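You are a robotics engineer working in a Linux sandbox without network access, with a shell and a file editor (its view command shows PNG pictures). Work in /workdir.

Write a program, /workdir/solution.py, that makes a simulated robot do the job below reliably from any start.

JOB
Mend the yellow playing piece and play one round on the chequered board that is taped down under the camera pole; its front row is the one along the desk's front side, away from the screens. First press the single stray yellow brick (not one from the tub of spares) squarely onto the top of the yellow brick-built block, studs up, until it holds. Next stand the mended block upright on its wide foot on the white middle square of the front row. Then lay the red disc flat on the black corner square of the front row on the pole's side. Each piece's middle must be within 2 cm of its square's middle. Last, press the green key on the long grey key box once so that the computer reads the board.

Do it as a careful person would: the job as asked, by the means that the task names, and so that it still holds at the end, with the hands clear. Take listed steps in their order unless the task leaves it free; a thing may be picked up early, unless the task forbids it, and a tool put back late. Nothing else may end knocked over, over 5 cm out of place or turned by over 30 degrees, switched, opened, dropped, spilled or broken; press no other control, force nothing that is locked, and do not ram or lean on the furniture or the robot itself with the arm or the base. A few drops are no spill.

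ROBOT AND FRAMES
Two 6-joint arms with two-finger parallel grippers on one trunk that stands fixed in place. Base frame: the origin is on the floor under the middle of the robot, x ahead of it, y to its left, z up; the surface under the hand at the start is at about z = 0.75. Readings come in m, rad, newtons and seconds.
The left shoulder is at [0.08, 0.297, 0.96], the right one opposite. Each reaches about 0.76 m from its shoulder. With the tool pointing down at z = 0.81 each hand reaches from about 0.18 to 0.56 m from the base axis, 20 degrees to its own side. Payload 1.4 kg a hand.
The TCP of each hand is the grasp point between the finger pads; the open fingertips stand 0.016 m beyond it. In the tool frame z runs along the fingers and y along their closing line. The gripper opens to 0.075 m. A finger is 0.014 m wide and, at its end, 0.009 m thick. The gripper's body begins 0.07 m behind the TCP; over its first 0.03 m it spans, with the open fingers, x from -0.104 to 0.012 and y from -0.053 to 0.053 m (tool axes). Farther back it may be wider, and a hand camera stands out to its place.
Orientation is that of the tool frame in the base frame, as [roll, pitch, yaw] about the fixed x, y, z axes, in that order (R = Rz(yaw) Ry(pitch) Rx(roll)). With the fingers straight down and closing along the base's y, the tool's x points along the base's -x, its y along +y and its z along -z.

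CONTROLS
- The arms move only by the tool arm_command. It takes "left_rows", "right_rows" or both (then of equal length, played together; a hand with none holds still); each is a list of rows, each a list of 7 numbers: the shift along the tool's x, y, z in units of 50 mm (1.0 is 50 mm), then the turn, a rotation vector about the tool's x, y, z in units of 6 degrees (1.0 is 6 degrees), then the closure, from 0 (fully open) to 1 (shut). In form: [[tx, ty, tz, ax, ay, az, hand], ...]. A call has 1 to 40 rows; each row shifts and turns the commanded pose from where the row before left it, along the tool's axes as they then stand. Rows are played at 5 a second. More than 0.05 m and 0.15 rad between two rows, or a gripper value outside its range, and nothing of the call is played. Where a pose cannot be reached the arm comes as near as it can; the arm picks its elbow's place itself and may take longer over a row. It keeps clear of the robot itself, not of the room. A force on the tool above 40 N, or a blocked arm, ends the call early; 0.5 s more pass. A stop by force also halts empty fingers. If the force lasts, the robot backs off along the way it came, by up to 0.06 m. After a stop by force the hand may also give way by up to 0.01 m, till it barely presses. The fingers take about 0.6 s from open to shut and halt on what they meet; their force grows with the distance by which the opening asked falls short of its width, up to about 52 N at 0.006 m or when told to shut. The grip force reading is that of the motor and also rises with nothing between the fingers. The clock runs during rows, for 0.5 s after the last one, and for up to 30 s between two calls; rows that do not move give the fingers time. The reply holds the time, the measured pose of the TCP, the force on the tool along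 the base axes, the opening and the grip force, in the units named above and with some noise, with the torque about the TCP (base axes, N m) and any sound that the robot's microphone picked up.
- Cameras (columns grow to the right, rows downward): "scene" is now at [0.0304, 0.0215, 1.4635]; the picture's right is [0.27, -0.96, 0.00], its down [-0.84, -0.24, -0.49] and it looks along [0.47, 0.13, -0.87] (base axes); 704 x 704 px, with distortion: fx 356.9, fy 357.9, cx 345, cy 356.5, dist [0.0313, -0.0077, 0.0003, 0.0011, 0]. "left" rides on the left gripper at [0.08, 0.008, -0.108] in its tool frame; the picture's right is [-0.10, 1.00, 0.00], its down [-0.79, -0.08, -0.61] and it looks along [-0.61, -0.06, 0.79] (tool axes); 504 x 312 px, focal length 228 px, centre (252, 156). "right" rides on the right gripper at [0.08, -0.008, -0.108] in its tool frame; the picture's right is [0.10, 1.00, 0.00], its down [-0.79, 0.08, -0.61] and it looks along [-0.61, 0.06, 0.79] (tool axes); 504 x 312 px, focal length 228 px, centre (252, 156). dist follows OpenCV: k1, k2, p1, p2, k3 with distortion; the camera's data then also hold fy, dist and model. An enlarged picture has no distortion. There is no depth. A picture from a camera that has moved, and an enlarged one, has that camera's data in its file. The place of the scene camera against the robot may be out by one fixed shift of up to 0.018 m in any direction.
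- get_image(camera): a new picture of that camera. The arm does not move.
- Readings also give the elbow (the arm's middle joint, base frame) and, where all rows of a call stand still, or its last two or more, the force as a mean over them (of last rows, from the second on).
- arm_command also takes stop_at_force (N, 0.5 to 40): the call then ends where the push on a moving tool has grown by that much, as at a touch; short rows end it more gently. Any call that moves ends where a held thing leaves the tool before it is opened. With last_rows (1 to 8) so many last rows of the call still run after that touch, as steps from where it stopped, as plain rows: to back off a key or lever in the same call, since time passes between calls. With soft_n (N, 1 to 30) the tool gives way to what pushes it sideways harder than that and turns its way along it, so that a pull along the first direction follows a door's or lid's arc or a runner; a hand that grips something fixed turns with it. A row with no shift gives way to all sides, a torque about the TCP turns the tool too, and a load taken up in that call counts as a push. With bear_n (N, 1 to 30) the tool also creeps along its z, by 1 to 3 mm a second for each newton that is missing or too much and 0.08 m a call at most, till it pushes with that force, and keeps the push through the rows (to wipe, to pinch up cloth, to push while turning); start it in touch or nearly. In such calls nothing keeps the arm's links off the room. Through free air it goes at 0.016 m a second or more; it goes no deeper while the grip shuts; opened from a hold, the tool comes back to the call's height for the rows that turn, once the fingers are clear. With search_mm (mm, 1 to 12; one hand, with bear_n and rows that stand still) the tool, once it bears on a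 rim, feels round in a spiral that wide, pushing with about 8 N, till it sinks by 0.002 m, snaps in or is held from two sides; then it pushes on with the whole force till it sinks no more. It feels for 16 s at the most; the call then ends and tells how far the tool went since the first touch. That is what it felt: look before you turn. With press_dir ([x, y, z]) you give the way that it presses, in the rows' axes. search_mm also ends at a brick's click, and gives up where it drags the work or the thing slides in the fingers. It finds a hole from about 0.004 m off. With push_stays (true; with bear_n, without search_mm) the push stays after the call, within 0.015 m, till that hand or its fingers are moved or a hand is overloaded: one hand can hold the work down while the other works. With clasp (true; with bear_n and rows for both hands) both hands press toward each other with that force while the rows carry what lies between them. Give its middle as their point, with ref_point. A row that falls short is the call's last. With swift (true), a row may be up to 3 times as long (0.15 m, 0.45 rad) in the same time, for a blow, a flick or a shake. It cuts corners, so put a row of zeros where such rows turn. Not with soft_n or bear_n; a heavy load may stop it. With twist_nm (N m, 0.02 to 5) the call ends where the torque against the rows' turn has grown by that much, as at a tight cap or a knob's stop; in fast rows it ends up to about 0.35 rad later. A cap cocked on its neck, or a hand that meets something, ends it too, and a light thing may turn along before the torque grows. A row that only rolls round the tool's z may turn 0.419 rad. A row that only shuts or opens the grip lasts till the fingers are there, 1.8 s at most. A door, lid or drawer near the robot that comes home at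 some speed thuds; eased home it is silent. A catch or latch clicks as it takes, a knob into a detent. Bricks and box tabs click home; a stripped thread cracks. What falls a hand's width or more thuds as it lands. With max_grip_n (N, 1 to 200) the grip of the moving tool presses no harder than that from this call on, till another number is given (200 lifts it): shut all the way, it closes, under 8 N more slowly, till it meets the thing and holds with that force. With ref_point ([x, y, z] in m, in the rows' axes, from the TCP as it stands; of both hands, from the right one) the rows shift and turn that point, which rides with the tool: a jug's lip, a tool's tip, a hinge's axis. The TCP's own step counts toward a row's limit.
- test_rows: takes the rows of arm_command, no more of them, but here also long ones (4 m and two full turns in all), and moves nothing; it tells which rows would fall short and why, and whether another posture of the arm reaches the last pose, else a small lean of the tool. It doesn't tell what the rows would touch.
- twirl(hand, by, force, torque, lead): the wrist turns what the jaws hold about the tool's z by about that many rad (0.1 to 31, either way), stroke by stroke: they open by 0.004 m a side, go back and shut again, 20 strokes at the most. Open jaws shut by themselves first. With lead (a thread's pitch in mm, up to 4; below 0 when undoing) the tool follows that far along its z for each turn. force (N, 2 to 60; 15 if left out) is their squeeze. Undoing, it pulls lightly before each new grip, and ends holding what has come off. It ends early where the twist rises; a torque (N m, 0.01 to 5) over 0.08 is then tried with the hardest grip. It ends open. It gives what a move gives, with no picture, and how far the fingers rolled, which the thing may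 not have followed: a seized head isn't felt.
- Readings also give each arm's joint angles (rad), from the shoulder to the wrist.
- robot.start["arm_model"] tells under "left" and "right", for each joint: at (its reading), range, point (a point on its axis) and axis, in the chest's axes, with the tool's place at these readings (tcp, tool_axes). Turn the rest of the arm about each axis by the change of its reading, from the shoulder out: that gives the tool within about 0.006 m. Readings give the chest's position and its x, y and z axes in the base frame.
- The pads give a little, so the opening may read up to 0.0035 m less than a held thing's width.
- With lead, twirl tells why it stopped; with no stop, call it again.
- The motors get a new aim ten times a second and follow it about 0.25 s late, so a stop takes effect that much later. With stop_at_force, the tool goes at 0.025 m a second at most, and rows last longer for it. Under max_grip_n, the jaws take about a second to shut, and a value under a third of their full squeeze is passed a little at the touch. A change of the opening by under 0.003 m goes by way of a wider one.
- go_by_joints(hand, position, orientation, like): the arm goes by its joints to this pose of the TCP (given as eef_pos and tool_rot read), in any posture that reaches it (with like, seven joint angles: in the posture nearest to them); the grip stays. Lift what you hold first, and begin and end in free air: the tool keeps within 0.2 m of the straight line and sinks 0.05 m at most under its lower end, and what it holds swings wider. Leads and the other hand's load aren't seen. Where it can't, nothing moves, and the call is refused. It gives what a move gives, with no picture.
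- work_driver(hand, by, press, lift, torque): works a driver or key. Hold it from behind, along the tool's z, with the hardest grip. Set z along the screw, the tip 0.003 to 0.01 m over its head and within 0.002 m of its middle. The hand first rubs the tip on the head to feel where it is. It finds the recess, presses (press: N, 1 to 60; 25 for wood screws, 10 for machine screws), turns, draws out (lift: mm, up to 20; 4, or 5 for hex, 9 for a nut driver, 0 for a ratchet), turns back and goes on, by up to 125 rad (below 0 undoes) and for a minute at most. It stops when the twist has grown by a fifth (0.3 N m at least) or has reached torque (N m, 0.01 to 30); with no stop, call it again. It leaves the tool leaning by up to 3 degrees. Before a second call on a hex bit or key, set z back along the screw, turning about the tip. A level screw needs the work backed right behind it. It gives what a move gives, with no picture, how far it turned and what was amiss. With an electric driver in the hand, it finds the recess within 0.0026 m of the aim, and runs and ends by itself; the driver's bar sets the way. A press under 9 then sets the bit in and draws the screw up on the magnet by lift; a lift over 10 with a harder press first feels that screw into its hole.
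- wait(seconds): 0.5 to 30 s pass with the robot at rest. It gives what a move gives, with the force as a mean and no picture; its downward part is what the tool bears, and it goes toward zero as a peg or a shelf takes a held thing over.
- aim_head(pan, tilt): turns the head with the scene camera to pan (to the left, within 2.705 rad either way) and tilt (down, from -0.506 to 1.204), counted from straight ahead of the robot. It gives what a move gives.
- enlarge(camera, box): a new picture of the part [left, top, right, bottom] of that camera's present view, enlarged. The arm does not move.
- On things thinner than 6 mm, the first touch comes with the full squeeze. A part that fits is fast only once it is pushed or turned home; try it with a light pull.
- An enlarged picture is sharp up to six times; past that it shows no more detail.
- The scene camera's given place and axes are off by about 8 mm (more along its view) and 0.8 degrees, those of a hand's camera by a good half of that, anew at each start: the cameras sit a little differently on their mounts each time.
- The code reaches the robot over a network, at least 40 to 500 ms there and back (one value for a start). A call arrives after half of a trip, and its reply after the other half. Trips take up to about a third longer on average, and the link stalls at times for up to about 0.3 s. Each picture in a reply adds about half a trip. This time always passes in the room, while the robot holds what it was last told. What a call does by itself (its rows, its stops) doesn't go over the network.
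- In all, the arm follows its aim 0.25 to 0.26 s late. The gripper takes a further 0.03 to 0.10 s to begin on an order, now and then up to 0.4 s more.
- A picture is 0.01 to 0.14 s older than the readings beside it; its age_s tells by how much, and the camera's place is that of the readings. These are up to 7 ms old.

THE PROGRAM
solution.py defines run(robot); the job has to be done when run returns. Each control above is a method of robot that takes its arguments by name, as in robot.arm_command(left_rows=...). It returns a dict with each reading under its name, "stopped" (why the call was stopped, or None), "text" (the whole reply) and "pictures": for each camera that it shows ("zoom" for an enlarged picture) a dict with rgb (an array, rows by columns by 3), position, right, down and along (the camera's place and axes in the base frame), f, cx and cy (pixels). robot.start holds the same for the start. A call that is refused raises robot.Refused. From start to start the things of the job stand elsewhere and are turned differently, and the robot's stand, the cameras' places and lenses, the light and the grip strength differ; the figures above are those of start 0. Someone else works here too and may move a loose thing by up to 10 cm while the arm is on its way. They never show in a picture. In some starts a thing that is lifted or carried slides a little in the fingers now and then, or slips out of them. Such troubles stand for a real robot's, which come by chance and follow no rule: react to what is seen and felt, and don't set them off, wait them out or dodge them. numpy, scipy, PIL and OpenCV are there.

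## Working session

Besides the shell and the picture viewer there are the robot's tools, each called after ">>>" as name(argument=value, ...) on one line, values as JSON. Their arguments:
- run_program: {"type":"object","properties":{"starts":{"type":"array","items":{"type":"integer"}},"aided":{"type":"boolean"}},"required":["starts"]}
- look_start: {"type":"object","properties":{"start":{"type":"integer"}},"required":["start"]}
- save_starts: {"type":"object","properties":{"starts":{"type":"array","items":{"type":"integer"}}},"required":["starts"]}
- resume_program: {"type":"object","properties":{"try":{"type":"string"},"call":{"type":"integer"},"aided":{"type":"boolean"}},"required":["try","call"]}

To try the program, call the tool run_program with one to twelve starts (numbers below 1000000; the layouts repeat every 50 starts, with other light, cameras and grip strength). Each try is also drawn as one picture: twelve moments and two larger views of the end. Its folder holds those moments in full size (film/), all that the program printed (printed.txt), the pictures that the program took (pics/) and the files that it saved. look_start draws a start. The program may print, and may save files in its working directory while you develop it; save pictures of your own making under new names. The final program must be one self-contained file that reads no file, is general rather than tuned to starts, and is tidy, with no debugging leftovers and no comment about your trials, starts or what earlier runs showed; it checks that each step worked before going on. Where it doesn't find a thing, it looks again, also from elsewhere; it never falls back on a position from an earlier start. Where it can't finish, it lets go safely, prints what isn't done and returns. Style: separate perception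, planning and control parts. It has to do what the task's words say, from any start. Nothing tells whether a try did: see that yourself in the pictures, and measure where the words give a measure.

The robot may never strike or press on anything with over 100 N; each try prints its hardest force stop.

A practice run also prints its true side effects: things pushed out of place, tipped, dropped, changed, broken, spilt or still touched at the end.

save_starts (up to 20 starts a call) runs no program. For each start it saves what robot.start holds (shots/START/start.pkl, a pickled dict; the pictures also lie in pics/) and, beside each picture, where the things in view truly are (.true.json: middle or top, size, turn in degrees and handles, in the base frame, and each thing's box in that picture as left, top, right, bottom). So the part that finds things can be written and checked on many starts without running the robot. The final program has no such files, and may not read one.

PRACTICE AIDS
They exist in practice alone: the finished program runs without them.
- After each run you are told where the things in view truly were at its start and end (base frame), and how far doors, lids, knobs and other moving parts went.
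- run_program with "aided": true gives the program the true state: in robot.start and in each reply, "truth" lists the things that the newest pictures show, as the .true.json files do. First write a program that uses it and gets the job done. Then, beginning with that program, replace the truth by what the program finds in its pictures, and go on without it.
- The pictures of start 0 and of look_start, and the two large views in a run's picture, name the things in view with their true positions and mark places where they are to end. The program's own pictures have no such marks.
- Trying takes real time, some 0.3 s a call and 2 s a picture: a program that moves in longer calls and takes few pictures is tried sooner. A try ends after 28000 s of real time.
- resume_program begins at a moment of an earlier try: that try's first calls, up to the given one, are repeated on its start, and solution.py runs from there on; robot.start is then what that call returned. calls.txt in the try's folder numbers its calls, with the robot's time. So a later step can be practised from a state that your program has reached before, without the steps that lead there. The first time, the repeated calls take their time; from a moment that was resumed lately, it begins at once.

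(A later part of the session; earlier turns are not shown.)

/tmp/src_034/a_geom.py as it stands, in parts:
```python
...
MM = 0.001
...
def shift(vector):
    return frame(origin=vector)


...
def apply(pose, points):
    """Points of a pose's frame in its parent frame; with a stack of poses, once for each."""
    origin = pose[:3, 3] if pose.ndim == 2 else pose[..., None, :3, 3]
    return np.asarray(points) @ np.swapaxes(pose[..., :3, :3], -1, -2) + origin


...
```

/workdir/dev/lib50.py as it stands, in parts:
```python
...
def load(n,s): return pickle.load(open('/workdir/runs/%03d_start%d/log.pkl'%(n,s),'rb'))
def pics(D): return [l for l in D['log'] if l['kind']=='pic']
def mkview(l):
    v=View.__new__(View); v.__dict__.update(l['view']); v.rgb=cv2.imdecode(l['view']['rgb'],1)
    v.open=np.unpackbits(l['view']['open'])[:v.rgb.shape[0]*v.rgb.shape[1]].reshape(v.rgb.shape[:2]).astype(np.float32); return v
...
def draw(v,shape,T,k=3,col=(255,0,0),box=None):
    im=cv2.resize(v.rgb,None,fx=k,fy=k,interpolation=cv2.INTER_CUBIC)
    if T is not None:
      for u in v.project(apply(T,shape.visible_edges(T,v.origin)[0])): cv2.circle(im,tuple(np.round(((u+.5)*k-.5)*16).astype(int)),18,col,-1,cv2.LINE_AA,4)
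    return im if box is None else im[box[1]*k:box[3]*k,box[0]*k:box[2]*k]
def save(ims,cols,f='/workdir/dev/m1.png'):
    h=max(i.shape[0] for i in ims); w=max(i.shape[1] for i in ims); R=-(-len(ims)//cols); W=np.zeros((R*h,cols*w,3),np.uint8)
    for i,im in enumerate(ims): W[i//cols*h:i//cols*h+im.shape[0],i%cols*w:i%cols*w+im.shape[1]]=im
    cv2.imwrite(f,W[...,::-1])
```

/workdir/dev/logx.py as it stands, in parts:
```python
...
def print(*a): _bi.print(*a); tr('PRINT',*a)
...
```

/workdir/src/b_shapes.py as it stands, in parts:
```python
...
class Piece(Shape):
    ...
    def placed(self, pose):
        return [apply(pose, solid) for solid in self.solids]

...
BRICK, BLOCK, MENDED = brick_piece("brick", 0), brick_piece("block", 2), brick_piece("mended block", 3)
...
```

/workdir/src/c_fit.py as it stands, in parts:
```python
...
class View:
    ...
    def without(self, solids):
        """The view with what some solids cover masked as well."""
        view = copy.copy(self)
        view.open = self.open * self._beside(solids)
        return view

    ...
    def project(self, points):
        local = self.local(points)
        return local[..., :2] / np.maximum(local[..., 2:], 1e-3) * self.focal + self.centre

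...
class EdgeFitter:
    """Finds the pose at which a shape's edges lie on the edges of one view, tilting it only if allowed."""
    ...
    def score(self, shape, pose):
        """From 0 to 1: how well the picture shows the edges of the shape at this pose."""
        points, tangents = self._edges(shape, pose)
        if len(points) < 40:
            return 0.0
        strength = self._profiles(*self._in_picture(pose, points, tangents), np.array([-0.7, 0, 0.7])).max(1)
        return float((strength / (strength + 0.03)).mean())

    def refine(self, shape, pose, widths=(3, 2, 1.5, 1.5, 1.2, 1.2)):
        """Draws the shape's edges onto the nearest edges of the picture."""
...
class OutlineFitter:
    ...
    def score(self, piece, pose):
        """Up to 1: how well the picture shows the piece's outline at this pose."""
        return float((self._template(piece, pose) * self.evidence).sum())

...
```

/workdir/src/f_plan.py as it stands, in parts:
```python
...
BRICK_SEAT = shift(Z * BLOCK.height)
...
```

```bash
cd /workdir; cat > dev/t56.py <<'EOF'
exec(open('/workdir/dev/lib50.py').read())
ims=[]
for s in (157,158,150):
    D=load(56,s); P=[l for l in pics(D) if l['fits'] and l['fits'][0][2]=='MENDED' and l['cam']!='scene' and l['tag'] in('gauge_hold','track_piece')]
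    for l in P:
        v=mkview(l); T=l['fits'][-1][1]; e=EdgeFitter(v)
        b=EdgeFitter(v.without(BRICK.placed(T@BRICK_SEAT@shift(Z*1*MM)))).refine(BLOCK,T)
        # best gap of the top brick alone
        sc=[e.score(BRICK,b@BRICK_SEAT@shift(Z*g*MM)) for g in (-0.6,-0.3,0,0.3,0.6,0.9,1.2)]
        print(s,l['i'],l['tag'],np.array(sc))
    for l in (P[1],P[-1]):
        v=mkview(l); T=l['fits'][-1][1]; c=v.project(apply(T,MENDED.middle)).astype(int); x=max(c[0]-80,0); y=max(c[1]-90,0)
        ims.append(draw(v,MENDED,None,2,box=(x,y,x+160,y+180)))
save(ims,6)
EOF
python3 dev/t56.py
```

```text
157 34 track_piece [0.62 0.64 0.66 0.67 0.66 0.64 0.61]
157 35 track_piece [0.69 0.67 0.61 0.56 0.54 0.5  0.49]
157 36 gauge_hold [0.64 0.62 0.58 0.49 0.4  0.36 0.36]
157 37 gauge_hold [0.47 0.49 0.52 0.54 0.56 0.56 0.55]
157 40 gauge_hold [0.45 0.49 0.52 0.56 0.57 0.56 0.53]
158 40 track_piece [0.74 0.76 0.75 0.64 0.53 0.45 0.4 ]
158 41 track_piece [0.72 0.75 0.74 0.62 0.5  0.48 0.48]
158 42 gauge_hold [0.72 0.72 0.64 0.53 0.46 0.43 0.37]
158 43 gauge_hold [0.72 0.72 0.66 0.56 0.47 0.44 0.43]
158 46 gauge_hold [0.6  0.68 0.75 0.74 0.66 0.53 0.45]
150 35 track_piece [0.61 0.64 0.68 0.7  0.71 0.7  0.71]
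150 36 track_piece [0.6  0.66 0.7  0.72 0.73 0.72 0.67]
150 37 gauge_hold [0.69 0.67 0.62 0.53 0.43 0.36 0.35]
150 38 gauge_hold [0.47 0.51 0.58 0.63 0.65 0.65 0.67]
150 41 gauge_hold [0.47 0.51 0.58 0.63 0.64 0.65 0.64]
```

View /workdir/dev/m1.png

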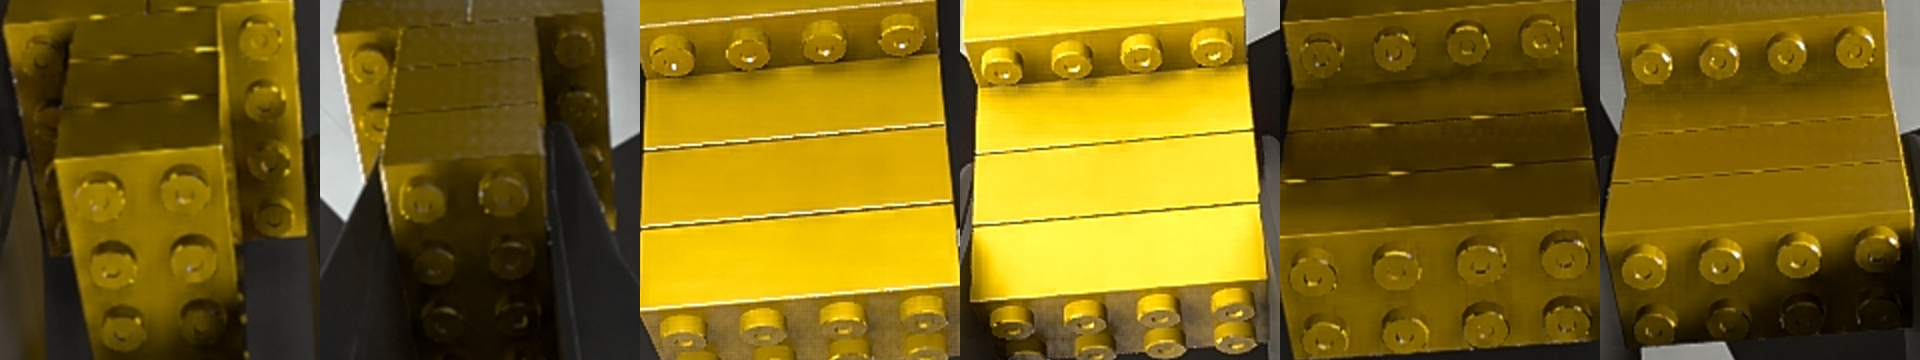

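>>> run_program(starts=[164,165,166,168,169,170,171,172,175,176,177,178])

```text
start 164: the program ran to its end; ended at 276 s after 183 calls; force stops 0; side effects: none; picture: runs/057_start164/film.png
truly, at the start (base frame, m): middle brick middle [0.378, 0.158, 0.774], turned 58.0 degrees; block middle [0.385, 0.154, 0.755], turned 58.0 degrees; front centre square top [0.529, 0.113, 0.753], turned -90.0 degrees; disc middle [0.271, -0.103, 0.753], turned -170.0 degrees; front right square top [0.529, 0.055, 0.753], turned -90.0 degrees; read key middle [0.549, -0.194, 0.782], slid to -0.0 (shut 0.0, open 0.002); top brick middle [0.32, 0.18, 0.755], turned -90.0 degrees; lower brick middle [0.378, 0.158, 0.764], turned 58.0 degrees; foot brick middle [0.371, 0.162, 0.755], turned 58.0 degrees; hint key middle [0.549, -0.228, 0.781], slid to -0.0 (shut 0.0, open 0.002); new key middle [0.549, -0.262, 0.781], slid to -0.0 (shut 0.0, open 0.002); key box middle [0.545, -0.27, 0.765], turned -90.0 degrees; save key middle [0.549, -0.296, 0.781], slid to -0.0 (shut 0.0, open 0.002); camera shutter middle [0.573, 0.091, 1.225], slid to 0.022 (shut 0.0, open 0.022); level dial middle [0.547, -0.34, 0.788], turned to 0.0 degrees (shut 0.0, open 70.0); camera lead middle [0.709, -0.176, 1.079]
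truly, at the end (base frame, m): middle brick middle [0.528, 0.116, 0.777], turned 76.0 degrees; block middle [0.536, 0.114, 0.758], turned 76.0 degrees; front centre square top [0.529, 0.113, 0.753], turned -90.0 degrees; disc middle [0.53, 0.052, 0.756], turned -156.0 degrees; front right square top [0.529, 0.055, 0.753], turned -90.0 degrees; read key middle [0.549, -0.194, 0.782], slid to -0.0 (shut 0.0, open 0.002); level dial middle [0.547, -0.34, 0.788], turned to 0.0 degrees (shut 0.0, open 70.0); save key middle [0.549, -0.296, 0.781], slid to -0.0 (shut 0.0, open 0.002); new key middle [0.549, -0.262, 0.781], slid to -0.0 (shut 0.0, open 0.002); key box middle [0.545, -0.27, 0.765], turned -90.0 degrees; white wire middle [0.55, 0.45, 0.754]; hint key middle [0.549, -0.228, 0.781], slid to -0.0 (shut 0.0, open 0.002); piece tray middle [0.575, -0.485, 0.761], turned -90.0 degrees; red wire middle [0.589, 0.468, 0.754]; top brick middle [0.528, 0.116, 0.787], turned 76.0 degrees; foot brick middle [0.52, 0.118, 0.758], turned 76.0 degrees
truly, parts that move: read key slides from 0 (shut) to 2 (open) mm: -0 at the start, -0 to 1.5 on the way, -0 at the end; hint key slides from 0 (shut) to 2 (open) mm: -0 at the start, -0 to -0 on the way, -0 at the end; new key slides from 0 (shut) to 2 (open) mm: -0 at the start, -0 to -0 on the way, -0 at the end; save key slides from 0 (shut) to 2 (open) mm: -0 at the start, -0 to -0 on the way, -0 at the end; camera shutter slides from 0 (shut) to 22 (open) mm: 22 at the start, 22 to 22 on the way, 22 at the end; level dial turns from 0 (shut) to 70 (open) degrees: 0 at the start, 0 to 0 on the way, 0 at the end; upright monitor power key slides from 0 (shut) to 2 (open) mm: -0 at the start, -0 to -0 on the way, -0 at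 the end
t73 press<press_home snap 
t261 sink<tap click 
All steps are done.

start 165: the program ran to its end; ended at 292 s after 193 calls; force stops 0; side effects: none; picture: runs/057_start165/film.png
truly, at the start (base frame, m): middle brick middle [0.372, 0.127, 0.774], turned 119.0 degrees; front centre square top [0.529, 0.113, 0.753], turned -90.0 degrees; disc middle [0.375, -0.155, 0.753], turned -13.0 degrees; front right square top [0.529, 0.055, 0.753], turned -90.0 degrees; read key middle [0.549, -0.194, 0.782], slid to -0.0 (shut 0.0, open 0.002); lower brick middle [0.372, 0.127, 0.764], turned 119.0 degrees; top brick middle [0.32, 0.18, 0.755], turned -90.0 degrees; foot brick middle [0.365, 0.123, 0.755], turned 119.0 degrees; hint key middle [0.549, -0.228, 0.781], slid to -0.0 (shut 0.0, open 0.002); new key middle [0.549, -0.262, 0.781], slid to -0.0 (shut 0.0, open 0.002); key box middle [0.545, -0.27, 0.765], turned -90.0 degrees; save key middle [0.549, -0.296, 0.781], slid to -0.0 (shut 0.0, open 0.002); camera shutter middle [0.573, 0.091, 1.225], slid to 0.022 (shut 0.0, open 0.022); level dial middle [0.547, -0.34, 0.788], turned to 0.0 degrees (shut 0.0, open 70.0); camera lead middle [0.709, -0.176, 1.079]
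truly, at the end (base frame, m): middle brick middle [0.524, 0.116, 0.777], turned 165.0 degrees; block middle [0.527, 0.124, 0.758], turned 165.0 degrees; front centre square top [0.529, 0.113, 0.753], turned -90.0 degrees; disc middle [0.531, 0.054, 0.756], turned -63.0 degrees; front right square top [0.529, 0.055, 0.753], turned -90.0 degrees; read key middle [0.549, -0.194, 0.782], slid to -0.0 (shut 0.0, open 0.002); level dial middle [0.547, -0.34, 0.788], turned to 0.0 degrees (shut 0.0, open 70.0); save key middle [0.549, -0.296, 0.781], slid to -0.0 (shut 0.0, open 0.002); new key middle [0.549, -0.262, 0.781], slid to -0.0 (shut 0.0, open 0.002); white wire middle [0.55, 0.45, 0.754]; key box middle [0.545, -0.27, 0.765], turned -90.0 degrees; hint key middle [0.549, -0.228, 0.781], slid to -0.0 (shut 0.0, open 0.002); piece tray middle [0.575, -0.485, 0.761], turned -90.0 degrees; red wire middle [0.589, 0.468, 0.754]; top brick middle [0.524, 0.116, 0.787], turned -15.0 degrees; lower brick middle [0.524, 0.116, 0.768], turned 165.0 degrees
truly, parts that move: read key slides from 0 (shut) to 2 (open) mm: -0 at the start, -0 to 1.5 on the way, -0 at the end; hint key slides from 0 (shut) to 2 (open) mm: -0 at the start, -0 to -0 on the way, -0 at the end; new key slides from 0 (shut) to 2 (open) mm: -0 at the start, -0 to -0 on the way, -0 at the end; save key slides from 0 (shut) to 2 (open) mm: -0 at the start, -0 to -0 on the way, -0 at the end; camera shutter slides from 0 (shut) to 22 (open) mm: 22 at the start, 22 to 22 on the way, 22 at the end; level dial turns from 0 (shut) to 70 (open) degrees: 0 at the start, 0 to 0 on the way, 0 at the end
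t73 press<press_home snap 
t276 sink<tap click 
All steps are done.

start 166: the program ran to its end; ended at 352 s after 190 calls; force stops 0; side effects: none; picture: runs/057_start166/film.png
truly, at the start (base frame, m): middle brick middle [0.26, 0.023, 0.774], turned 58.0 degrees; block middle [0.267, 0.019, 0.755], turned 58.0 degrees; front centre square top [0.529, 0.163, 0.753], turned -90.0 degrees; disc middle [0.373, -0.1, 0.753], turned -178.0 degrees; front right square top [0.529, 0.105, 0.753], turned -90.0 degrees; read key middle [0.549, -0.144, 0.782], slid to -0.0 (shut 0.0, open 0.002); top brick middle [0.32, 0.23, 0.755], turned -90.0 degrees; lower brick middle [0.26, 0.023, 0.764], turned 58.0 degrees; foot brick middle [0.253, 0.027, 0.755], turned 58.0 degrees; hint key middle [0.549, -0.178, 0.781], slid to -0.0 (shut 0.0, open 0.002); new key middle [0.549, -0.212, 0.781], slid to -0.0 (shut 0.0, open 0.002); key box middle [0.545, -0.22, 0.765], turned -90.0 degrees; camera shutter middle [0.573, 0.141, 1.225], slid to 0.022 (shut 0.0, open 0.022); white wire middle [0.55, 0.5, 0.754]; red wire middle [0.589, 0.518, 0.754]; camera lead middle [0.709, -0.126, 1.079]
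truly, at the end (base frame, m): middle brick middle [0.529, 0.166, 0.777], turned 166.0 degrees; block middle [0.531, 0.173, 0.758], turned 166.0 degrees; front centre square top [0.529, 0.163, 0.753], turned -90.0 degrees; disc middle [0.528, 0.101, 0.756], turned 165.0 degrees; front right square top [0.529, 0.105, 0.753], turned -90.0 degrees; read key middle [0.549, -0.144, 0.782], slid to -0.0 (shut 0.0, open 0.002); level dial middle [0.547, -0.29, 0.788], turned to 0.0 degrees (shut 0.0, open 70.0); save key middle [0.549, -0.246, 0.781], slid to -0.0 (shut 0.0, open 0.002); white wire middle [0.55, 0.5, 0.754]; new key middle [0.549, -0.212, 0.781], slid to -0.0 (shut 0.0, open 0.002); key box middle [0.545, -0.22, 0.765], turned -90.0 degrees; piece tray middle [0.575, -0.435, 0.761], turned -90.0 degrees; top brick middle [0.529, 0.166, 0.787], turned -14.0 degrees; hint key middle [0.549, -0.178, 0.781], slid to -0.0 (shut 0.0, open 0.002); lower brick middle [0.529, 0.166, 0.768], turned 166.0 degrees; foot brick middle [0.527, 0.158, 0.758], turned 166.0 degrees
truly, parts that move: read key slides from 0 (shut) to 2 (open) mm: -0 at the start, -0 to 1.5 on the way, -0 at the end; hint key slides from 0 (shut) to 2 (open) mm: -0 at the start, -0 to -0 on the way, -0 at the end; new key slides from 0 (shut) to 2 (open) mm: -0 at the start, -0 to -0 on the way, -0 at the end; camera shutter slides from 0 (shut) to 22 (open) mm: 22 at the start, 22 to 22 on the way, 22 at the end; level dial turns from 0 (shut) to 70 (open) degrees: 0 at the start, 0 to 0 on the way, 0 at the end; save key slides from 0 (shut) to 2 (open) mm: -0 at the start, -0 to -0 on the way, -0 at the end; upright monitor power key slides from 0 (shut) to 2 (open) mm: -0 at the start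, -0 to -0 on the way, -0 at the end
t76 press<press_home snap 
t333 sink<tap click 
All steps are done.

start 168: the program ran to its end; ended at 337 s after 211 calls; force stops 0; side effects: none; picture: runs/057_start168/film.png
truly, at the start (base frame, m): middle brick middle [0.292, -0.041, 0.774], turned 87.0 degrees; block middle [0.3, -0.042, 0.755], turned 87.0 degrees; front centre square top [0.579, 0.113, 0.753], turned -90.0 degrees; disc middle [0.453, -0.168, 0.753], turned 123.0 degrees; front right square top [0.579, 0.055, 0.753], turned -90.0 degrees; read key middle [0.599, -0.194, 0.782], slid to -0.0 (shut 0.0, open 0.002); top brick middle [0.37, 0.18, 0.755], turned -90.0 degrees; lower brick middle [0.292, -0.041, 0.764], turned 87.0 degrees; foot brick middle [0.284, -0.041, 0.755], turned 87.0 degrees; hint key middle [0.599, -0.228, 0.781], slid to -0.0 (shut 0.0, open 0.002); new key middle [0.599, -0.262, 0.781], slid to -0.0 (shut 0.0, open 0.002); save key middle [0.599, -0.296, 0.781], slid to -0.0 (shut 0.0, open 0.002); key box middle [0.595, -0.27, 0.765], turned -90.0 degrees; level dial middle [0.597, -0.34, 0.788], turned to 0.0 degrees (shut 0.0, open 70.0); camera shutter middle [0.623, 0.091, 1.225], slid to 0.022 (shut 0.0, open 0.022); camera lead middle [0.759, -0.176, 1.079]
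truly, at the end (base frame, m): middle brick middle [0.579, 0.115, 0.777], turned 164.0 degrees; block middle [0.581, 0.123, 0.758], turned 164.0 degrees; front centre square top [0.579, 0.113, 0.753], turned -90.0 degrees; disc middle [0.583, 0.055, 0.756], turned -143.0 degrees; front right square top [0.579, 0.055, 0.753], turned -90.0 degrees; read key middle [0.599, -0.194, 0.782], slid to -0.0 (shut 0.0, open 0.002); level dial middle [0.597, -0.34, 0.788], turned to 0.0 degrees (shut 0.0, open 70.0); save key middle [0.599, -0.296, 0.781], slid to -0.0 (shut 0.0, open 0.002); new key middle [0.599, -0.262, 0.781], slid to -0.0 (shut 0.0, open 0.002); key box middle [0.595, -0.27, 0.765], turned -90.0 degrees; white wire middle [0.6, 0.45, 0.754]; hint key middle [0.599, -0.228, 0.781], slid to -0.0 (shut 0.0, open 0.002); piece tray middle [0.625, -0.485, 0.761], turned -90.0 degrees; red wire middle [0.639, 0.468, 0.754]
truly, parts that move: read key slides from 0 (shut) to 2 (open) mm: -0 at the start, -0 to 1.5 on the way, -0 at the end; hint key slides from 0 (shut) to 2 (open) mm: -0 at the start, -0 to -0 on the way, -0 at the end; new key slides from 0 (shut) to 2 (open) mm: -0 at the start, -0 to -0 on the way, -0 at the end; save key slides from 0 (shut) to 2 (open) mm: -0 at the start, -0 to -0 on the way, -0 at the end; level dial turns from 0 (shut) to 70 (open) degrees: 0 at the start, 0 to 0 on the way, 0 at the end; camera shutter slides from 0 (shut) to 22 (open) mm: 22 at the start, 22 to 22 on the way, 22 at the end; brighter key slides from 0 (shut) to 2 (open) mm: -0 at the start, -0 to -0 on the way, -0 at the end; dimmer key slides from 0 (shut) to 2 (open) mm: -0 at the start, -0 to -0 on the way, -0 at the end
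t98 press<press_home snap 
t320 sink<tap click 
All steps are done.

start 169: the program ran to its end; ended at 503 s after 322 calls; force stops 0; side effects: none; picture: runs/057_start169/film.png
truly, at the start (base frame, m): middle brick middle [0.232, -0.044, 0.774], turned -89.0 degrees; block middle [0.224, -0.044, 0.755], turned -89.0 degrees; front centre square top [0.529, 0.063, 0.753], turned -90.0 degrees; disc middle [0.211, -0.139, 0.753], turned 61.0 degrees; front right square top [0.529, 0.005, 0.753], turned -90.0 degrees; read key middle [0.549, -0.244, 0.782], slid to -0.0 (shut 0.0, open 0.002); top brick middle [0.32, 0.13, 0.755], turned -90.0 degrees; foot brick middle [0.24, -0.044, 0.755], turned -89.0 degrees; hint key middle [0.549, -0.278, 0.781], slid to -0.0 (shut 0.0, open 0.002); new key middle [0.549, -0.312, 0.781], slid to -0.0 (shut 0.0, open 0.002); key box middle [0.545, -0.32, 0.765], turned -90.0 degrees; save key middle [0.549, -0.346, 0.781], slid to -0.0 (shut 0.0, open 0.002); level dial middle [0.547, -0.39, 0.788], turned to 0.0 degrees (shut 0.0, open 70.0); camera lead middle [0.709, -0.226, 1.079]; camera shutter middle [0.573, 0.041, 1.225], slid to 0.022 (shut 0.0, open 0.022); white wire middle [0.55, 0.4, 0.754]
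truly, at the end (base frame, m): middle brick middle [0.528, 0.065, 0.777], turned -120.0 degrees; block middle [0.521, 0.069, 0.758], turned -120.0 degrees; front centre square top [0.529, 0.063, 0.753], turned -90.0 degrees; disc middle [0.528, -0.003, 0.756], turned 54.0 degrees; front right square top [0.529, 0.005, 0.753], turned -90.0 degrees; read key middle [0.549, -0.244, 0.782], slid to -0.0 (shut 0.0, open 0.002); level dial middle [0.547, -0.39, 0.788], turned to 0.0 degrees (shut 0.0, open 70.0); save key middle [0.549, -0.346, 0.781], slid to -0.0 (shut 0.0, open 0.002); new key middle [0.549, -0.312, 0.781], slid to -0.0 (shut 0.0, open 0.002); key box middle [0.545, -0.32, 0.765], turned -90.0 degrees; hint key middle [0.549, -0.278, 0.781], slid to -0.0 (shut 0.0, open 0.002); white wire middle [0.55, 0.4, 0.754]; red wire middle [0.589, 0.418, 0.754]; piece tray middle [0.575, -0.535, 0.761], turned -90.0 degrees; computer mouse middle [0.52, 0.635, 0.769], turned -82.0 degrees; top brick middle [0.528, 0.065, 0.787], turned -120.0 degrees
truly, parts that move: read key slides from 0 (shut) to 2 (open) mm: -0 at the start, -0 to 1.5 on the way, -0 at the end; hint key slides from 0 (shut) to 2 (open) mm: -0 at the start, -0 to -0 on the way, -0 at the end; new key slides from 0 (shut) to 2 (open) mm: -0 at the start, -0 to -0 on the way, -0 at the end; save key slides from 0 (shut) to 2 (open) mm: -0 at the start, -0 to -0 on the way, -0 at the end; level dial turns from 0 (shut) to 70 (open) degrees: 0 at the start, 0 to 0 on the way, 0 at the end; camera shutter slides from 0 (shut) to 22 (open) mm: 22 at the start, 22 to 22 on the way, 22 at the end; wide monitor power key slides from 0 (shut) to 2 (open) mm: -0 at the start, -0 to -0 on the way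, -0 at the end; upright monitor power key slides from 0 (shut) to 2 (open) mm: -0 at the start, -0 to -0 on the way, -0 at the end
t92 press<press_home snap 
Setback: the left arm cannot go there
t488 sink<tap click 
All steps are done.

start 170: the program ran to its end; ended at 382 s after 207 calls; force stops 0; side effects: none; picture: runs/057_start170/film.png
truly, at the start (base frame, m): middle brick middle [0.33, -0.052, 0.774], turned -55.0 degrees; block middle [0.323, -0.057, 0.755], turned -55.0 degrees; front centre square top [0.479, 0.063, 0.753], turned -90.0 degrees; disc middle [0.279, -0.218, 0.753], turned -129.0 degrees; front right square top [0.479, 0.005, 0.753], turned -90.0 degrees; read key middle [0.499, -0.244, 0.782], slid to -0.0 (shut 0.0, open 0.002); top brick middle [0.27, 0.13, 0.755], turned -90.0 degrees; lower brick middle [0.33, -0.052, 0.764], turned -55.0 degrees; foot brick middle [0.337, -0.048, 0.755], turned -55.0 degrees; hint key middle [0.499, -0.278, 0.781], slid to -0.0 (shut 0.0, open 0.002); new key middle [0.499, -0.312, 0.781], slid to -0.0 (shut 0.0, open 0.002); save key middle [0.499, -0.346, 0.781], slid to -0.0 (shut 0.0, open 0.002); key box middle [0.495, -0.32, 0.765], turned -90.0 degrees; level dial middle [0.497, -0.39, 0.788], turned to 0.0 degrees (shut 0.0, open 70.0); camera lead middle [0.659, -0.226, 1.079]; camera shutter middle [0.523, 0.041, 1.225], slid to 0.022 (shut 0.0, open 0.022)
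truly, at the end (base frame, m): middle brick middle [0.477, 0.067, 0.777], turned -30.0 degrees; block middle [0.473, 0.06, 0.758], turned -30.0 degrees; front centre square top [0.479, 0.063, 0.753], turned -90.0 degrees; disc middle [0.477, 0.001, 0.756], turned -164.0 degrees; front right square top [0.479, 0.005, 0.753], turned -90.0 degrees; read key middle [0.499, -0.244, 0.782], slid to -0.0 (shut 0.0, open 0.002); level dial middle [0.497, -0.39, 0.788], turned to 0.0 degrees (shut 0.0, open 70.0); save key middle [0.499, -0.346, 0.781], slid to -0.0 (shut 0.0, open 0.002); new key middle [0.499, -0.312, 0.781], slid to -0.0 (shut 0.0, open 0.002); key box middle [0.495, -0.32, 0.765], turned -90.0 degrees; hint key middle [0.499, -0.278, 0.781], slid to -0.0 (shut 0.0, open 0.002); white wire middle [0.5, 0.4, 0.754]; red wire middle [0.539, 0.418, 0.754]; piece tray middle [0.525, -0.535, 0.761], turned -90.0 degrees; blue data plug middle [0.619, 0.359, 0.758], turned -62.0 degrees; top brick middle [0.477, 0.067, 0.787], turned -30.0 degrees
truly, parts that move: read key slides from 0 (shut) to 2 (open) mm: -0 at the start, -0 to 1.5 on the way, -0 at the end; hint key slides from 0 (shut) to 2 (open) mm: -0 at the start, -0 to -0 on the way, -0 at the end; new key slides from 0 (shut) to 2 (open) mm: -0 at the start, -0 to -0 on the way, -0 at the end; save key slides from 0 (shut) to 2 (open) mm: -0 at the start, -0 to -0 on the way, -0 at the end; level dial turns from 0 (shut) to 70 (open) degrees: 0 at the start, 0 to 0 on the way, 0 at the end; camera shutter slides from 0 (shut) to 22 (open) mm: 22 at the start, 22 to 22 on the way, 22 at the end; upright monitor power key slides from 0 (shut) to 2 (open) mm: -0 at the start, -0 to -0 on the way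, -0 at the end; computer power key slides from 0 (shut) to 2 (open) mm: -0 at the start, -0 to -0 on the way, -0 at the end
t111 press<press_home snap 
t364 sink<tap click 
All steps are done.

start 171: the program ran to its end; ended at 291 s after 188 calls; force stops 0; side effects: none; picture: runs/057_start171/film.png
truly, at the start (base frame, m): middle brick middle [0.335, 0.07, 0.774], turned -39.0 degrees; block middle [0.33, 0.064, 0.755], turned -39.0 degrees; front centre square top [0.579, 0.113, 0.753], turned -90.0 degrees; disc middle [0.285, -0.169, 0.753], turned -111.0 degrees; front right square top [0.579, 0.055, 0.753], turned -90.0 degrees; read key middle [0.599, -0.194, 0.782], slid to -0.0 (shut 0.0, open 0.002); lower brick middle [0.335, 0.07, 0.764], turned -39.0 degrees; foot brick middle [0.34, 0.076, 0.755], turned -39.0 degrees; top brick middle [0.37, 0.18, 0.755], turned -90.0 degrees; hint key middle [0.599, -0.228, 0.781], slid to -0.0 (shut 0.0, open 0.002); new key middle [0.599, -0.262, 0.781], slid to -0.0 (shut 0.0, open 0.002); key box middle [0.595, -0.27, 0.765], turned -90.0 degrees; save key middle [0.599, -0.296, 0.781], slid to -0.0 (shut 0.0, open 0.002); level dial middle [0.597, -0.34, 0.788], turned to 0.0 degrees (shut 0.0, open 70.0); camera shutter middle [0.623, 0.091, 1.225], slid to 0.022 (shut 0.0, open 0.022)
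truly, at the end (base frame, m): middle brick middle [0.58, 0.113, 0.777], turned -15.0 degrees; block middle [0.578, 0.106, 0.758], turned -15.0 degrees; front centre square top [0.579, 0.113, 0.753], turned -90.0 degrees; disc middle [0.578, 0.053, 0.756], turned -154.0 degrees; front right square top [0.579, 0.055, 0.753], turned -90.0 degrees; read key middle [0.599, -0.194, 0.782], slid to -0.0 (shut 0.0, open 0.002); level dial middle [0.597, -0.34, 0.788], turned to 0.0 degrees (shut 0.0, open 70.0); save key middle [0.599, -0.296, 0.781], slid to -0.0 (shut 0.0, open 0.002); new key middle [0.599, -0.262, 0.781], slid to -0.0 (shut 0.0, open 0.002); key box middle [0.595, -0.27, 0.765], turned -90.0 degrees; white wire middle [0.6, 0.45, 0.754]; hint key middle [0.599, -0.228, 0.781], slid to -0.0 (shut 0.0, open 0.002); piece tray middle [0.625, -0.485, 0.761], turned -90.0 degrees; red wire middle [0.639, 0.468, 0.754]
truly, parts that move: read key slides from 0 (shut) to 2 (open) mm: -0 at the start, -0 to 1.5 on the way, -0 at the end; hint key slides from 0 (shut) to 2 (open) mm: -0 at the start, -0 to -0 on the way, -0 at the end; new key slides from 0 (shut) to 2 (open) mm: -0 at the start, -0 to -0 on the way, -0 at the end; save key slides from 0 (shut) to 2 (open) mm: -0 at the start, -0 to -0 on the way, -0 at the end; level dial turns from 0 (shut) to 70 (open) degrees: 0 at the start, 0 to 0 on the way, 0 at the end; camera shutter slides from 0 (shut) to 22 (open) mm: 22 at the start, 22 to 22 on the way, 22 at the end; wide monitor power key slides from 0 (shut) to 2 (open) mm: -0 at the start, -0 to -0 on the way, -0 at the end
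t73 press<press_home snap 
t277 sink<tap click 
All steps are done.

start 172: the program ran to its end; ended at 331 s after 185 calls; force stops 0; side effects: none; picture: runs/057_start172/film.png
truly, at the start (base frame, m): middle brick middle [0.233, 0.075, 0.774], turned -175.0 degrees; block middle [0.232, 0.083, 0.755], turned -175.0 degrees; front centre square top [0.529, 0.113, 0.753], turned -90.0 degrees; disc middle [0.357, -0.011, 0.753], turned 28.0 degrees; front right square top [0.529, 0.055, 0.753], turned -90.0 degrees; read key middle [0.549, -0.194, 0.782], slid to -0.0 (shut 0.0, open 0.002); top brick middle [0.32, 0.18, 0.755], turned -90.0 degrees; lower brick middle [0.233, 0.075, 0.764], turned -175.0 degrees; hint key middle [0.549, -0.228, 0.781], slid to -0.0 (shut 0.0, open 0.002); foot brick middle [0.234, 0.067, 0.755], turned -175.0 degrees; new key middle [0.549, -0.262, 0.781], slid to -0.0 (shut 0.0, open 0.002); key box middle [0.545, -0.27, 0.765], turned -90.0 degrees; save key middle [0.549, -0.296, 0.781], slid to -0.0 (shut 0.0, open 0.002); level dial middle [0.547, -0.34, 0.788], turned to 0.0 degrees (shut 0.0, open 70.0); camera shutter middle [0.573, 0.091, 1.225], slid to 0.022 (shut 0.0, open 0.022); camera lead middle [0.709, -0.176, 1.079]
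truly, at the end (base frame, m): middle brick middle [0.53, 0.114, 0.777], turned -105.0 degrees; block middle [0.522, 0.116, 0.758], turned -105.0 degrees; front centre square top [0.529, 0.113, 0.753], turned -90.0 degrees; disc middle [0.527, 0.046, 0.756], turned 15.0 degrees; front right square top [0.529, 0.055, 0.753], turned -90.0 degrees; read key middle [0.549, -0.194, 0.782], slid to -0.0 (shut 0.0, open 0.002); level dial middle [0.547, -0.34, 0.788], turned to 0.0 degrees (shut 0.0, open 70.0); save key middle [0.549, -0.296, 0.781], slid to -0.0 (shut 0.0, open 0.002); new key middle [0.549, -0.262, 0.781], slid to -0.0 (shut 0.0, open 0.002); key box middle [0.545, -0.27, 0.765], turned -90.0 degrees; white wire middle [0.55, 0.45, 0.754]; hint key middle [0.549, -0.228, 0.781], slid to -0.0 (shut 0.0, open 0.002); piece tray middle [0.575, -0.485, 0.761], turned -90.0 degrees; red wire middle [0.589, 0.468, 0.754]; top brick middle [0.53, 0.114, 0.787], turned -105.0 degrees; lower brick middle [0.53, 0.114, 0.768], turned -105.0 degrees
truly, parts that move: read key slides from 0 (shut) to 2 (open) mm: -0 at the start, -0 to 1.5 on the way, -0 at the end; hint key slides from 0 (shut) to 2 (open) mm: -0 at the start, -0 to -0 on the way, -0 at the end; new key slides from 0 (shut) to 2 (open) mm: -0 at the start, -0 to -0 on the way, -0 at the end; save key slides from 0 (shut) to 2 (open) mm: -0 at the start, -0 to -0 on the way, -0 at the end; level dial turns from 0 (shut) to 70 (open) degrees: 0 at the start, 0 to 0 on the way, 0 at the end; camera shutter slides from 0 (shut) to 22 (open) mm: 22 at the start, 22 to 22 on the way, 22 at the end; upright monitor power key slides from 0 (shut) to 2 (open) mm: -0 at the start, -0 to -0 on the way,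 -0 at the end
t78 press<press_home snap 
t312 sink<tap click 
All steps are done.

start 175: the program ran to its end; ended at 296 s after 199 calls; force stops 0; side effects: none; picture: runs/057_start175/film.png
truly, at the start (base frame, m): middle brick middle [0.286, 0.071, 0.774], turned 24.0 degrees; block middle [0.289, 0.064, 0.755], turned 24.0 degrees; front centre square top [0.579, 0.113, 0.753], turned -90.0 degrees; disc middle [0.266, -0.074, 0.753], turned 117.0 degrees; front right square top [0.579, 0.055, 0.753], turned -90.0 degrees; read key middle [0.599, -0.194, 0.782], slid to -0.0 (shut 0.0, open 0.002); top brick middle [0.37, 0.18, 0.755], turned -90.0 degrees; lower brick middle [0.286, 0.071, 0.764], turned 24.0 degrees; foot brick middle [0.283, 0.078, 0.755], turned 24.0 degrees; hint key middle [0.599, -0.228, 0.781], slid to -0.0 (shut 0.0, open 0.002); new key middle [0.599, -0.262, 0.781], slid to -0.0 (shut 0.0, open 0.002); key box middle [0.595, -0.27, 0.765], turned -90.0 degrees; save key middle [0.599, -0.296, 0.781], slid to -0.0 (shut 0.0, open 0.002); white wire middle [0.6, 0.45, 0.754]; level dial middle [0.597, -0.34, 0.788], turned to 0.0 degrees (shut 0.0, open 70.0); camera shutter middle [0.623, 0.091, 1.225], slid to 0.022 (shut 0.0, open 0.022)
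truly, at the end (base frame, m): middle brick middle [0.58, 0.114, 0.777], turned 75.0 degrees; block middle [0.588, 0.112, 0.758], turned 75.0 degrees; front centre square top [0.579, 0.113, 0.753], turned -90.0 degrees; disc middle [0.586, 0.056, 0.756], turned 75.0 degrees; front right square top [0.579, 0.055, 0.753], turned -90.0 degrees; read key middle [0.599, -0.194, 0.782], slid to -0.0 (shut 0.0, open 0.002); level dial middle [0.597, -0.34, 0.788], turned to 0.0 degrees (shut 0.0, open 70.0); save key middle [0.599, -0.296, 0.781], slid to -0.0 (shut 0.0, open 0.002); new key middle [0.599, -0.262, 0.781], slid to -0.0 (shut 0.0, open 0.002); key box middle [0.595, -0.27, 0.765], turned -90.0 degrees; hint key middle [0.599, -0.228, 0.781], slid to -0.0 (shut 0.0, open 0.002); white wire middle [0.6, 0.45, 0.754]; piece tray middle [0.625, -0.485, 0.761], turned -90.0 degrees; red wire middle [0.639, 0.468, 0.754]
truly, parts that move: read key slides from 0 (shut) to 2 (open) mm: -0 at the start, -0 to 1.5 on the way, -0 at the end; hint key slides from 0 (shut) to 2 (open) mm: -0 at the start, -0 to -0 on the way, -0 at the end; new key slides from 0 (shut) to 2 (open) mm: -0 at the start, -0 to -0 on the way, -0 at the end; save key slides from 0 (shut) to 2 (open) mm: -0 at the start, -0 to -0 on the way, -0 at the end; level dial turns from 0 (shut) to 70 (open) degrees: 0 at the start, 0 to 0 on the way, 0 at the end; camera shutter slides from 0 (shut) to 22 (open) mm: 22 at the start, 22 to 22 on the way, 22 at the end
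t78 press<press_home snap 
t281 sink<tap click 
All steps are done.

start 176: the program ran to its end; ended at 373 s after 242 calls; force stops 0; side effects: none; picture: runs/057_start176/film.png
truly, at the start (base frame, m): middle brick middle [0.435, 0.031, 0.774], turned -101.0 degrees; block middle [0.427, 0.033, 0.755], turned -101.0 degrees; front centre square top [0.579, 0.163, 0.753], turned -90.0 degrees; disc middle [0.332, -0.163, 0.753], turned -1.0 degrees; front right square top [0.579, 0.105, 0.753], turned -90.0 degrees; read key middle [0.599, -0.144, 0.782], slid to -0.0 (shut 0.0, open 0.002); lower brick middle [0.435, 0.031, 0.764], turned -101.0 degrees; top brick middle [0.37, 0.23, 0.755], turned -90.0 degrees; hint key middle [0.599, -0.178, 0.781], slid to -0.0 (shut 0.0, open 0.002); new key middle [0.599, -0.212, 0.781], slid to -0.0 (shut 0.0, open 0.002); key box middle [0.595, -0.22, 0.765], turned -90.0 degrees; save key middle [0.599, -0.246, 0.781], slid to -0.0 (shut 0.0, open 0.002); level dial middle [0.597, -0.29, 0.788], turned to 0.0 degrees (shut 0.0, open 70.0); camera shutter middle [0.623, 0.141, 1.225], slid to 0.022 (shut 0.0, open 0.022)
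truly, at the end (base frame, m): middle brick middle [0.58, 0.164, 0.777], turned -106.0 degrees; block middle [0.572, 0.166, 0.758], turned -106.0 degrees; front centre square top [0.579, 0.163, 0.753], turned -90.0 degrees; disc middle [0.577, 0.096, 0.756], turned 3.0 degrees; front right square top [0.579, 0.105, 0.753], turned -90.0 degrees; read key middle [0.599, -0.144, 0.782], slid to -0.0 (shut 0.0, open 0.002); level dial middle [0.597, -0.29, 0.788], turned to 0.0 degrees (shut 0.0, open 70.0); save key middle [0.599, -0.246, 0.781], slid to -0.0 (shut 0.0, open 0.002); white wire middle [0.6, 0.501, 0.754]; new key middle [0.599, -0.212, 0.781], slid to -0.0 (shut 0.0, open 0.002); key box middle [0.595, -0.22, 0.765], turned -90.0 degrees; top brick middle [0.58, 0.164, 0.787], turned -106.0 degrees; piece tray middle [0.625, -0.435, 0.761], turned -90.0 degrees; lower brick middle [0.58, 0.164, 0.768], turned -106.0 degrees; hint key middle [0.599, -0.178, 0.781], slid to -0.0 (shut 0.0, open 0.002); foot brick middle [0.588, 0.162, 0.758], turned -106.0 degrees
truly, parts that move: read key slides from 0 (shut) to 2 (open) mm: -0 at the start, -0 to 1.5 on the way, -0 at the end; hint key slides from 0 (shut) to 2 (open) mm: -0 at the start, -0 to -0 on the way, -0 at the end; new key slides from 0 (shut) to 2 (open) mm: -0 at the start, -0 to -0 on the way, -0 at the end; save key slides from 0 (shut) to 2 (open) mm: -0 at the start, -0 to -0 on the way, -0 at the end; level dial turns from 0 (shut) to 70 (open) degrees: 0 at the start, 0 to 0 on the way, 0 at the end; camera shutter slides from 0 (shut) to 22 (open) mm: 22 at the start, 22 to 22 on the way, 22 at the end; wide monitor power key slides from 0 (shut) to 2 (open) mm: -0 at the start,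 -0 to -0 on the way, -0 at the end
t155 press<press_home snap 
t356 sink<tap click 
All steps are done.

start 177: the program ran to its end; ended at 305 s after 191 calls; force stops 0; side effects: none; picture: runs/057_start177/film.png
truly, at the start (base frame, m): middle brick middle [0.233, 0.209, 0.774], turned -74.0 degrees; block middle [0.225, 0.207, 0.755], turned -74.0 degrees; front centre square top [0.479, 0.163, 0.753], turned -90.0 degrees; disc middle [0.269, -0.017, 0.753], turned -105.0 degrees; front right square top [0.479, 0.105, 0.753], turned -90.0 degrees; read key middle [0.499, -0.144, 0.782], slid to -0.0 (shut 0.0, open 0.002); top brick middle [0.27, 0.23, 0.755], turned -90.0 degrees; lower brick middle [0.233, 0.209, 0.764], turned -74.0 degrees; hint key middle [0.499, -0.178, 0.781], slid to -0.0 (shut 0.0, open 0.002); new key middle [0.499, -0.212, 0.781], slid to -0.0 (shut 0.0, open 0.002); key box middle [0.495, -0.22, 0.765], turned -90.0 degrees; save key middle [0.499, -0.246, 0.781], slid to -0.0 (shut 0.0, open 0.002); level dial middle [0.497, -0.29, 0.788], turned to 0.0 degrees (shut 0.0, open 70.0); camera shutter middle [0.523, 0.141, 1.225], slid to 0.022 (shut 0.0, open 0.022); camera lead middle [0.659, -0.126, 1.079]; white wire middle [0.5, 0.5, 0.754]
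truly, at the end (base frame, m): middle brick middle [0.475, 0.167, 0.777], turned 75.0 degrees; block middle [0.483, 0.165, 0.758], turned 75.0 degrees; front centre square top [0.479, 0.163, 0.753], turned -90.0 degrees; disc middle [0.48, 0.1, 0.756], turned -91.0 degrees; front right square top [0.479, 0.105, 0.753], turned -90.0 degrees; read key middle [0.499, -0.144, 0.782], slid to -0.0 (shut 0.0, open 0.002); level dial middle [0.497, -0.29, 0.788], turned to 0.0 degrees (shut 0.0, open 70.0); save key middle [0.499, -0.246, 0.781], slid to -0.0 (shut 0.0, open 0.002); white wire middle [0.5, 0.5, 0.754]; piece tray middle [0.525, -0.435, 0.761], turned -90.0 degrees; new key middle [0.499, -0.212, 0.781], slid to -0.0 (shut 0.0, open 0.002); key box middle [0.495, -0.22, 0.765], turned -90.0 degrees; top brick middle [0.475, 0.167, 0.787], turned 75.0 degrees; foot brick middle [0.467, 0.169, 0.758], turned 75.0 degrees; lower brick middle [0.475, 0.167, 0.768], turned 75.0 degrees; hint key middle [0.499, -0.178, 0.781], slid to -0.0 (shut 0.0, open 0.002)
truly, parts that move: read key slides from 0 (shut) to 2 (open) mm: -0 at the start, -0 to 1.5 on the way, -0 at the end; hint key slides from 0 (shut) to 2 (open) mm: -0 at the start, -0 to -0 on the way, -0 at the end; new key slides from 0 (shut) to 2 (open) mm: -0 at the start, -0 to -0 on the way, -0 at the end; save key slides from 0 (shut) to 2 (open) mm: -0 at the start, -0 to -0 on the way, -0 at the end; level dial turns from 0 (shut) to 70 (open) degrees: 0 at the start, 0 to 0 on the way, 0 at the end; camera shutter slides from 0 (shut) to 22 (open) mm: 22 at the start, 22 to 22 on the way, 22 at the end
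t67 press<press_home snap 
t288 sink<tap click 
All steps are done.

start 178: the program ran to its end; ended at 324 s after 201 calls; force stops 0; side effects: none; picture: runs/057_start178/film.png
truly, at the start (base frame, m): middle brick middle [0.407, 0.023, 0.774], turned -99.0 degrees; block middle [0.399, 0.024, 0.755], turned -99.0 degrees; front centre square top [0.529, 0.113, 0.753], turned -90.0 degrees; disc middle [0.273, -0.164, 0.753], turned -38.0 degrees; front right square top [0.529, 0.055, 0.753], turned -90.0 degrees; read key middle [0.549, -0.194, 0.782], slid to -0.0 (shut 0.0, open 0.002); top brick middle [0.32, 0.18, 0.755], turned -90.0 degrees; lower brick middle [0.407, 0.023, 0.764], turned -99.0 degrees; hint key middle [0.549, -0.228, 0.781], slid to -0.0 (shut 0.0, open 0.002); foot brick middle [0.415, 0.022, 0.755], turned -99.0 degrees; new key middle [0.549, -0.262, 0.781], slid to -0.0 (shut 0.0, open 0.002); key box middle [0.545, -0.27, 0.765], turned -90.0 degrees; save key middle [0.549, -0.296, 0.781], slid to -0.0 (shut 0.0, open 0.002); level dial middle [0.547, -0.34, 0.788], turned to 0.0 degrees (shut 0.0, open 70.0); camera shutter middle [0.573, 0.091, 1.225], slid to 0.022 (shut 0.0, open 0.022); camera lead middle [0.709, -0.176, 1.079]
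truly, at the end (base frame, m): middle brick middle [0.529, 0.115, 0.777], turned -106.0 degrees; block middle [0.522, 0.117, 0.758], turned -106.0 degrees; front centre square top [0.529, 0.113, 0.753], turned -90.0 degrees; disc middle [0.525, 0.051, 0.756], turned -23.0 degrees; front right square top [0.529, 0.055, 0.753], turned -90.0 degrees; read key middle [0.549, -0.194, 0.782], slid to -0.0 (shut 0.0, open 0.002); level dial middle [0.547, -0.34, 0.788], turned to 0.0 degrees (shut 0.0, open 70.0); save key middle [0.549, -0.296, 0.781], slid to -0.0 (shut 0.0, open 0.002); new key middle [0.549, -0.262, 0.781], slid to -0.0 (shut 0.0, open 0.002); key box middle [0.545, -0.27, 0.765], turned -90.0 degrees; white wire middle [0.55, 0.45, 0.754]; hint key middle [0.549, -0.228, 0.781], slid to -0.0 (shut 0.0, open 0.002); piece tray middle [0.575, -0.485, 0.761], turned -90.0 degrees; red wire middle [0.589, 0.468, 0.754]; top brick middle [0.529, 0.115, 0.787], turned -106.0 degrees; lower brick middle [0.529, 0.115, 0.768], turned -106.0 degrees
truly, parts that move: read key slides from 0 (shut) to 2 (open) mm: -0 at the start, -0 to 1.5 on the way, -0 at the end; hint key slides from 0 (shut) to 2 (open) mm: -0 at the start, -0 to -0 on the way, -0 at the end; new key slides from 0 (shut) to 2 (open) mm: -0 at the start, -0 to -0 on the way, -0 at the end; save key slides from 0 (shut) to 2 (open) mm: -0 at the start, -0 to -0 on the way, -0 at the end; level dial turns from 0 (shut) to 70 (open) degrees: 0 at the start, 0 to 0 on the way, 0 at the end; camera shutter slides from 0 (shut) to 22 (open) mm: 22 at the start, 22 to 22 on the way, 22 at the end; upright monitor power key slides from 0 (shut) to 2 (open) mm: -0 at the start, -0 to -0 on the way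, -0 at the end
t89 press<press_home snap 
t307 sink<tap click 
All steps are done.
```

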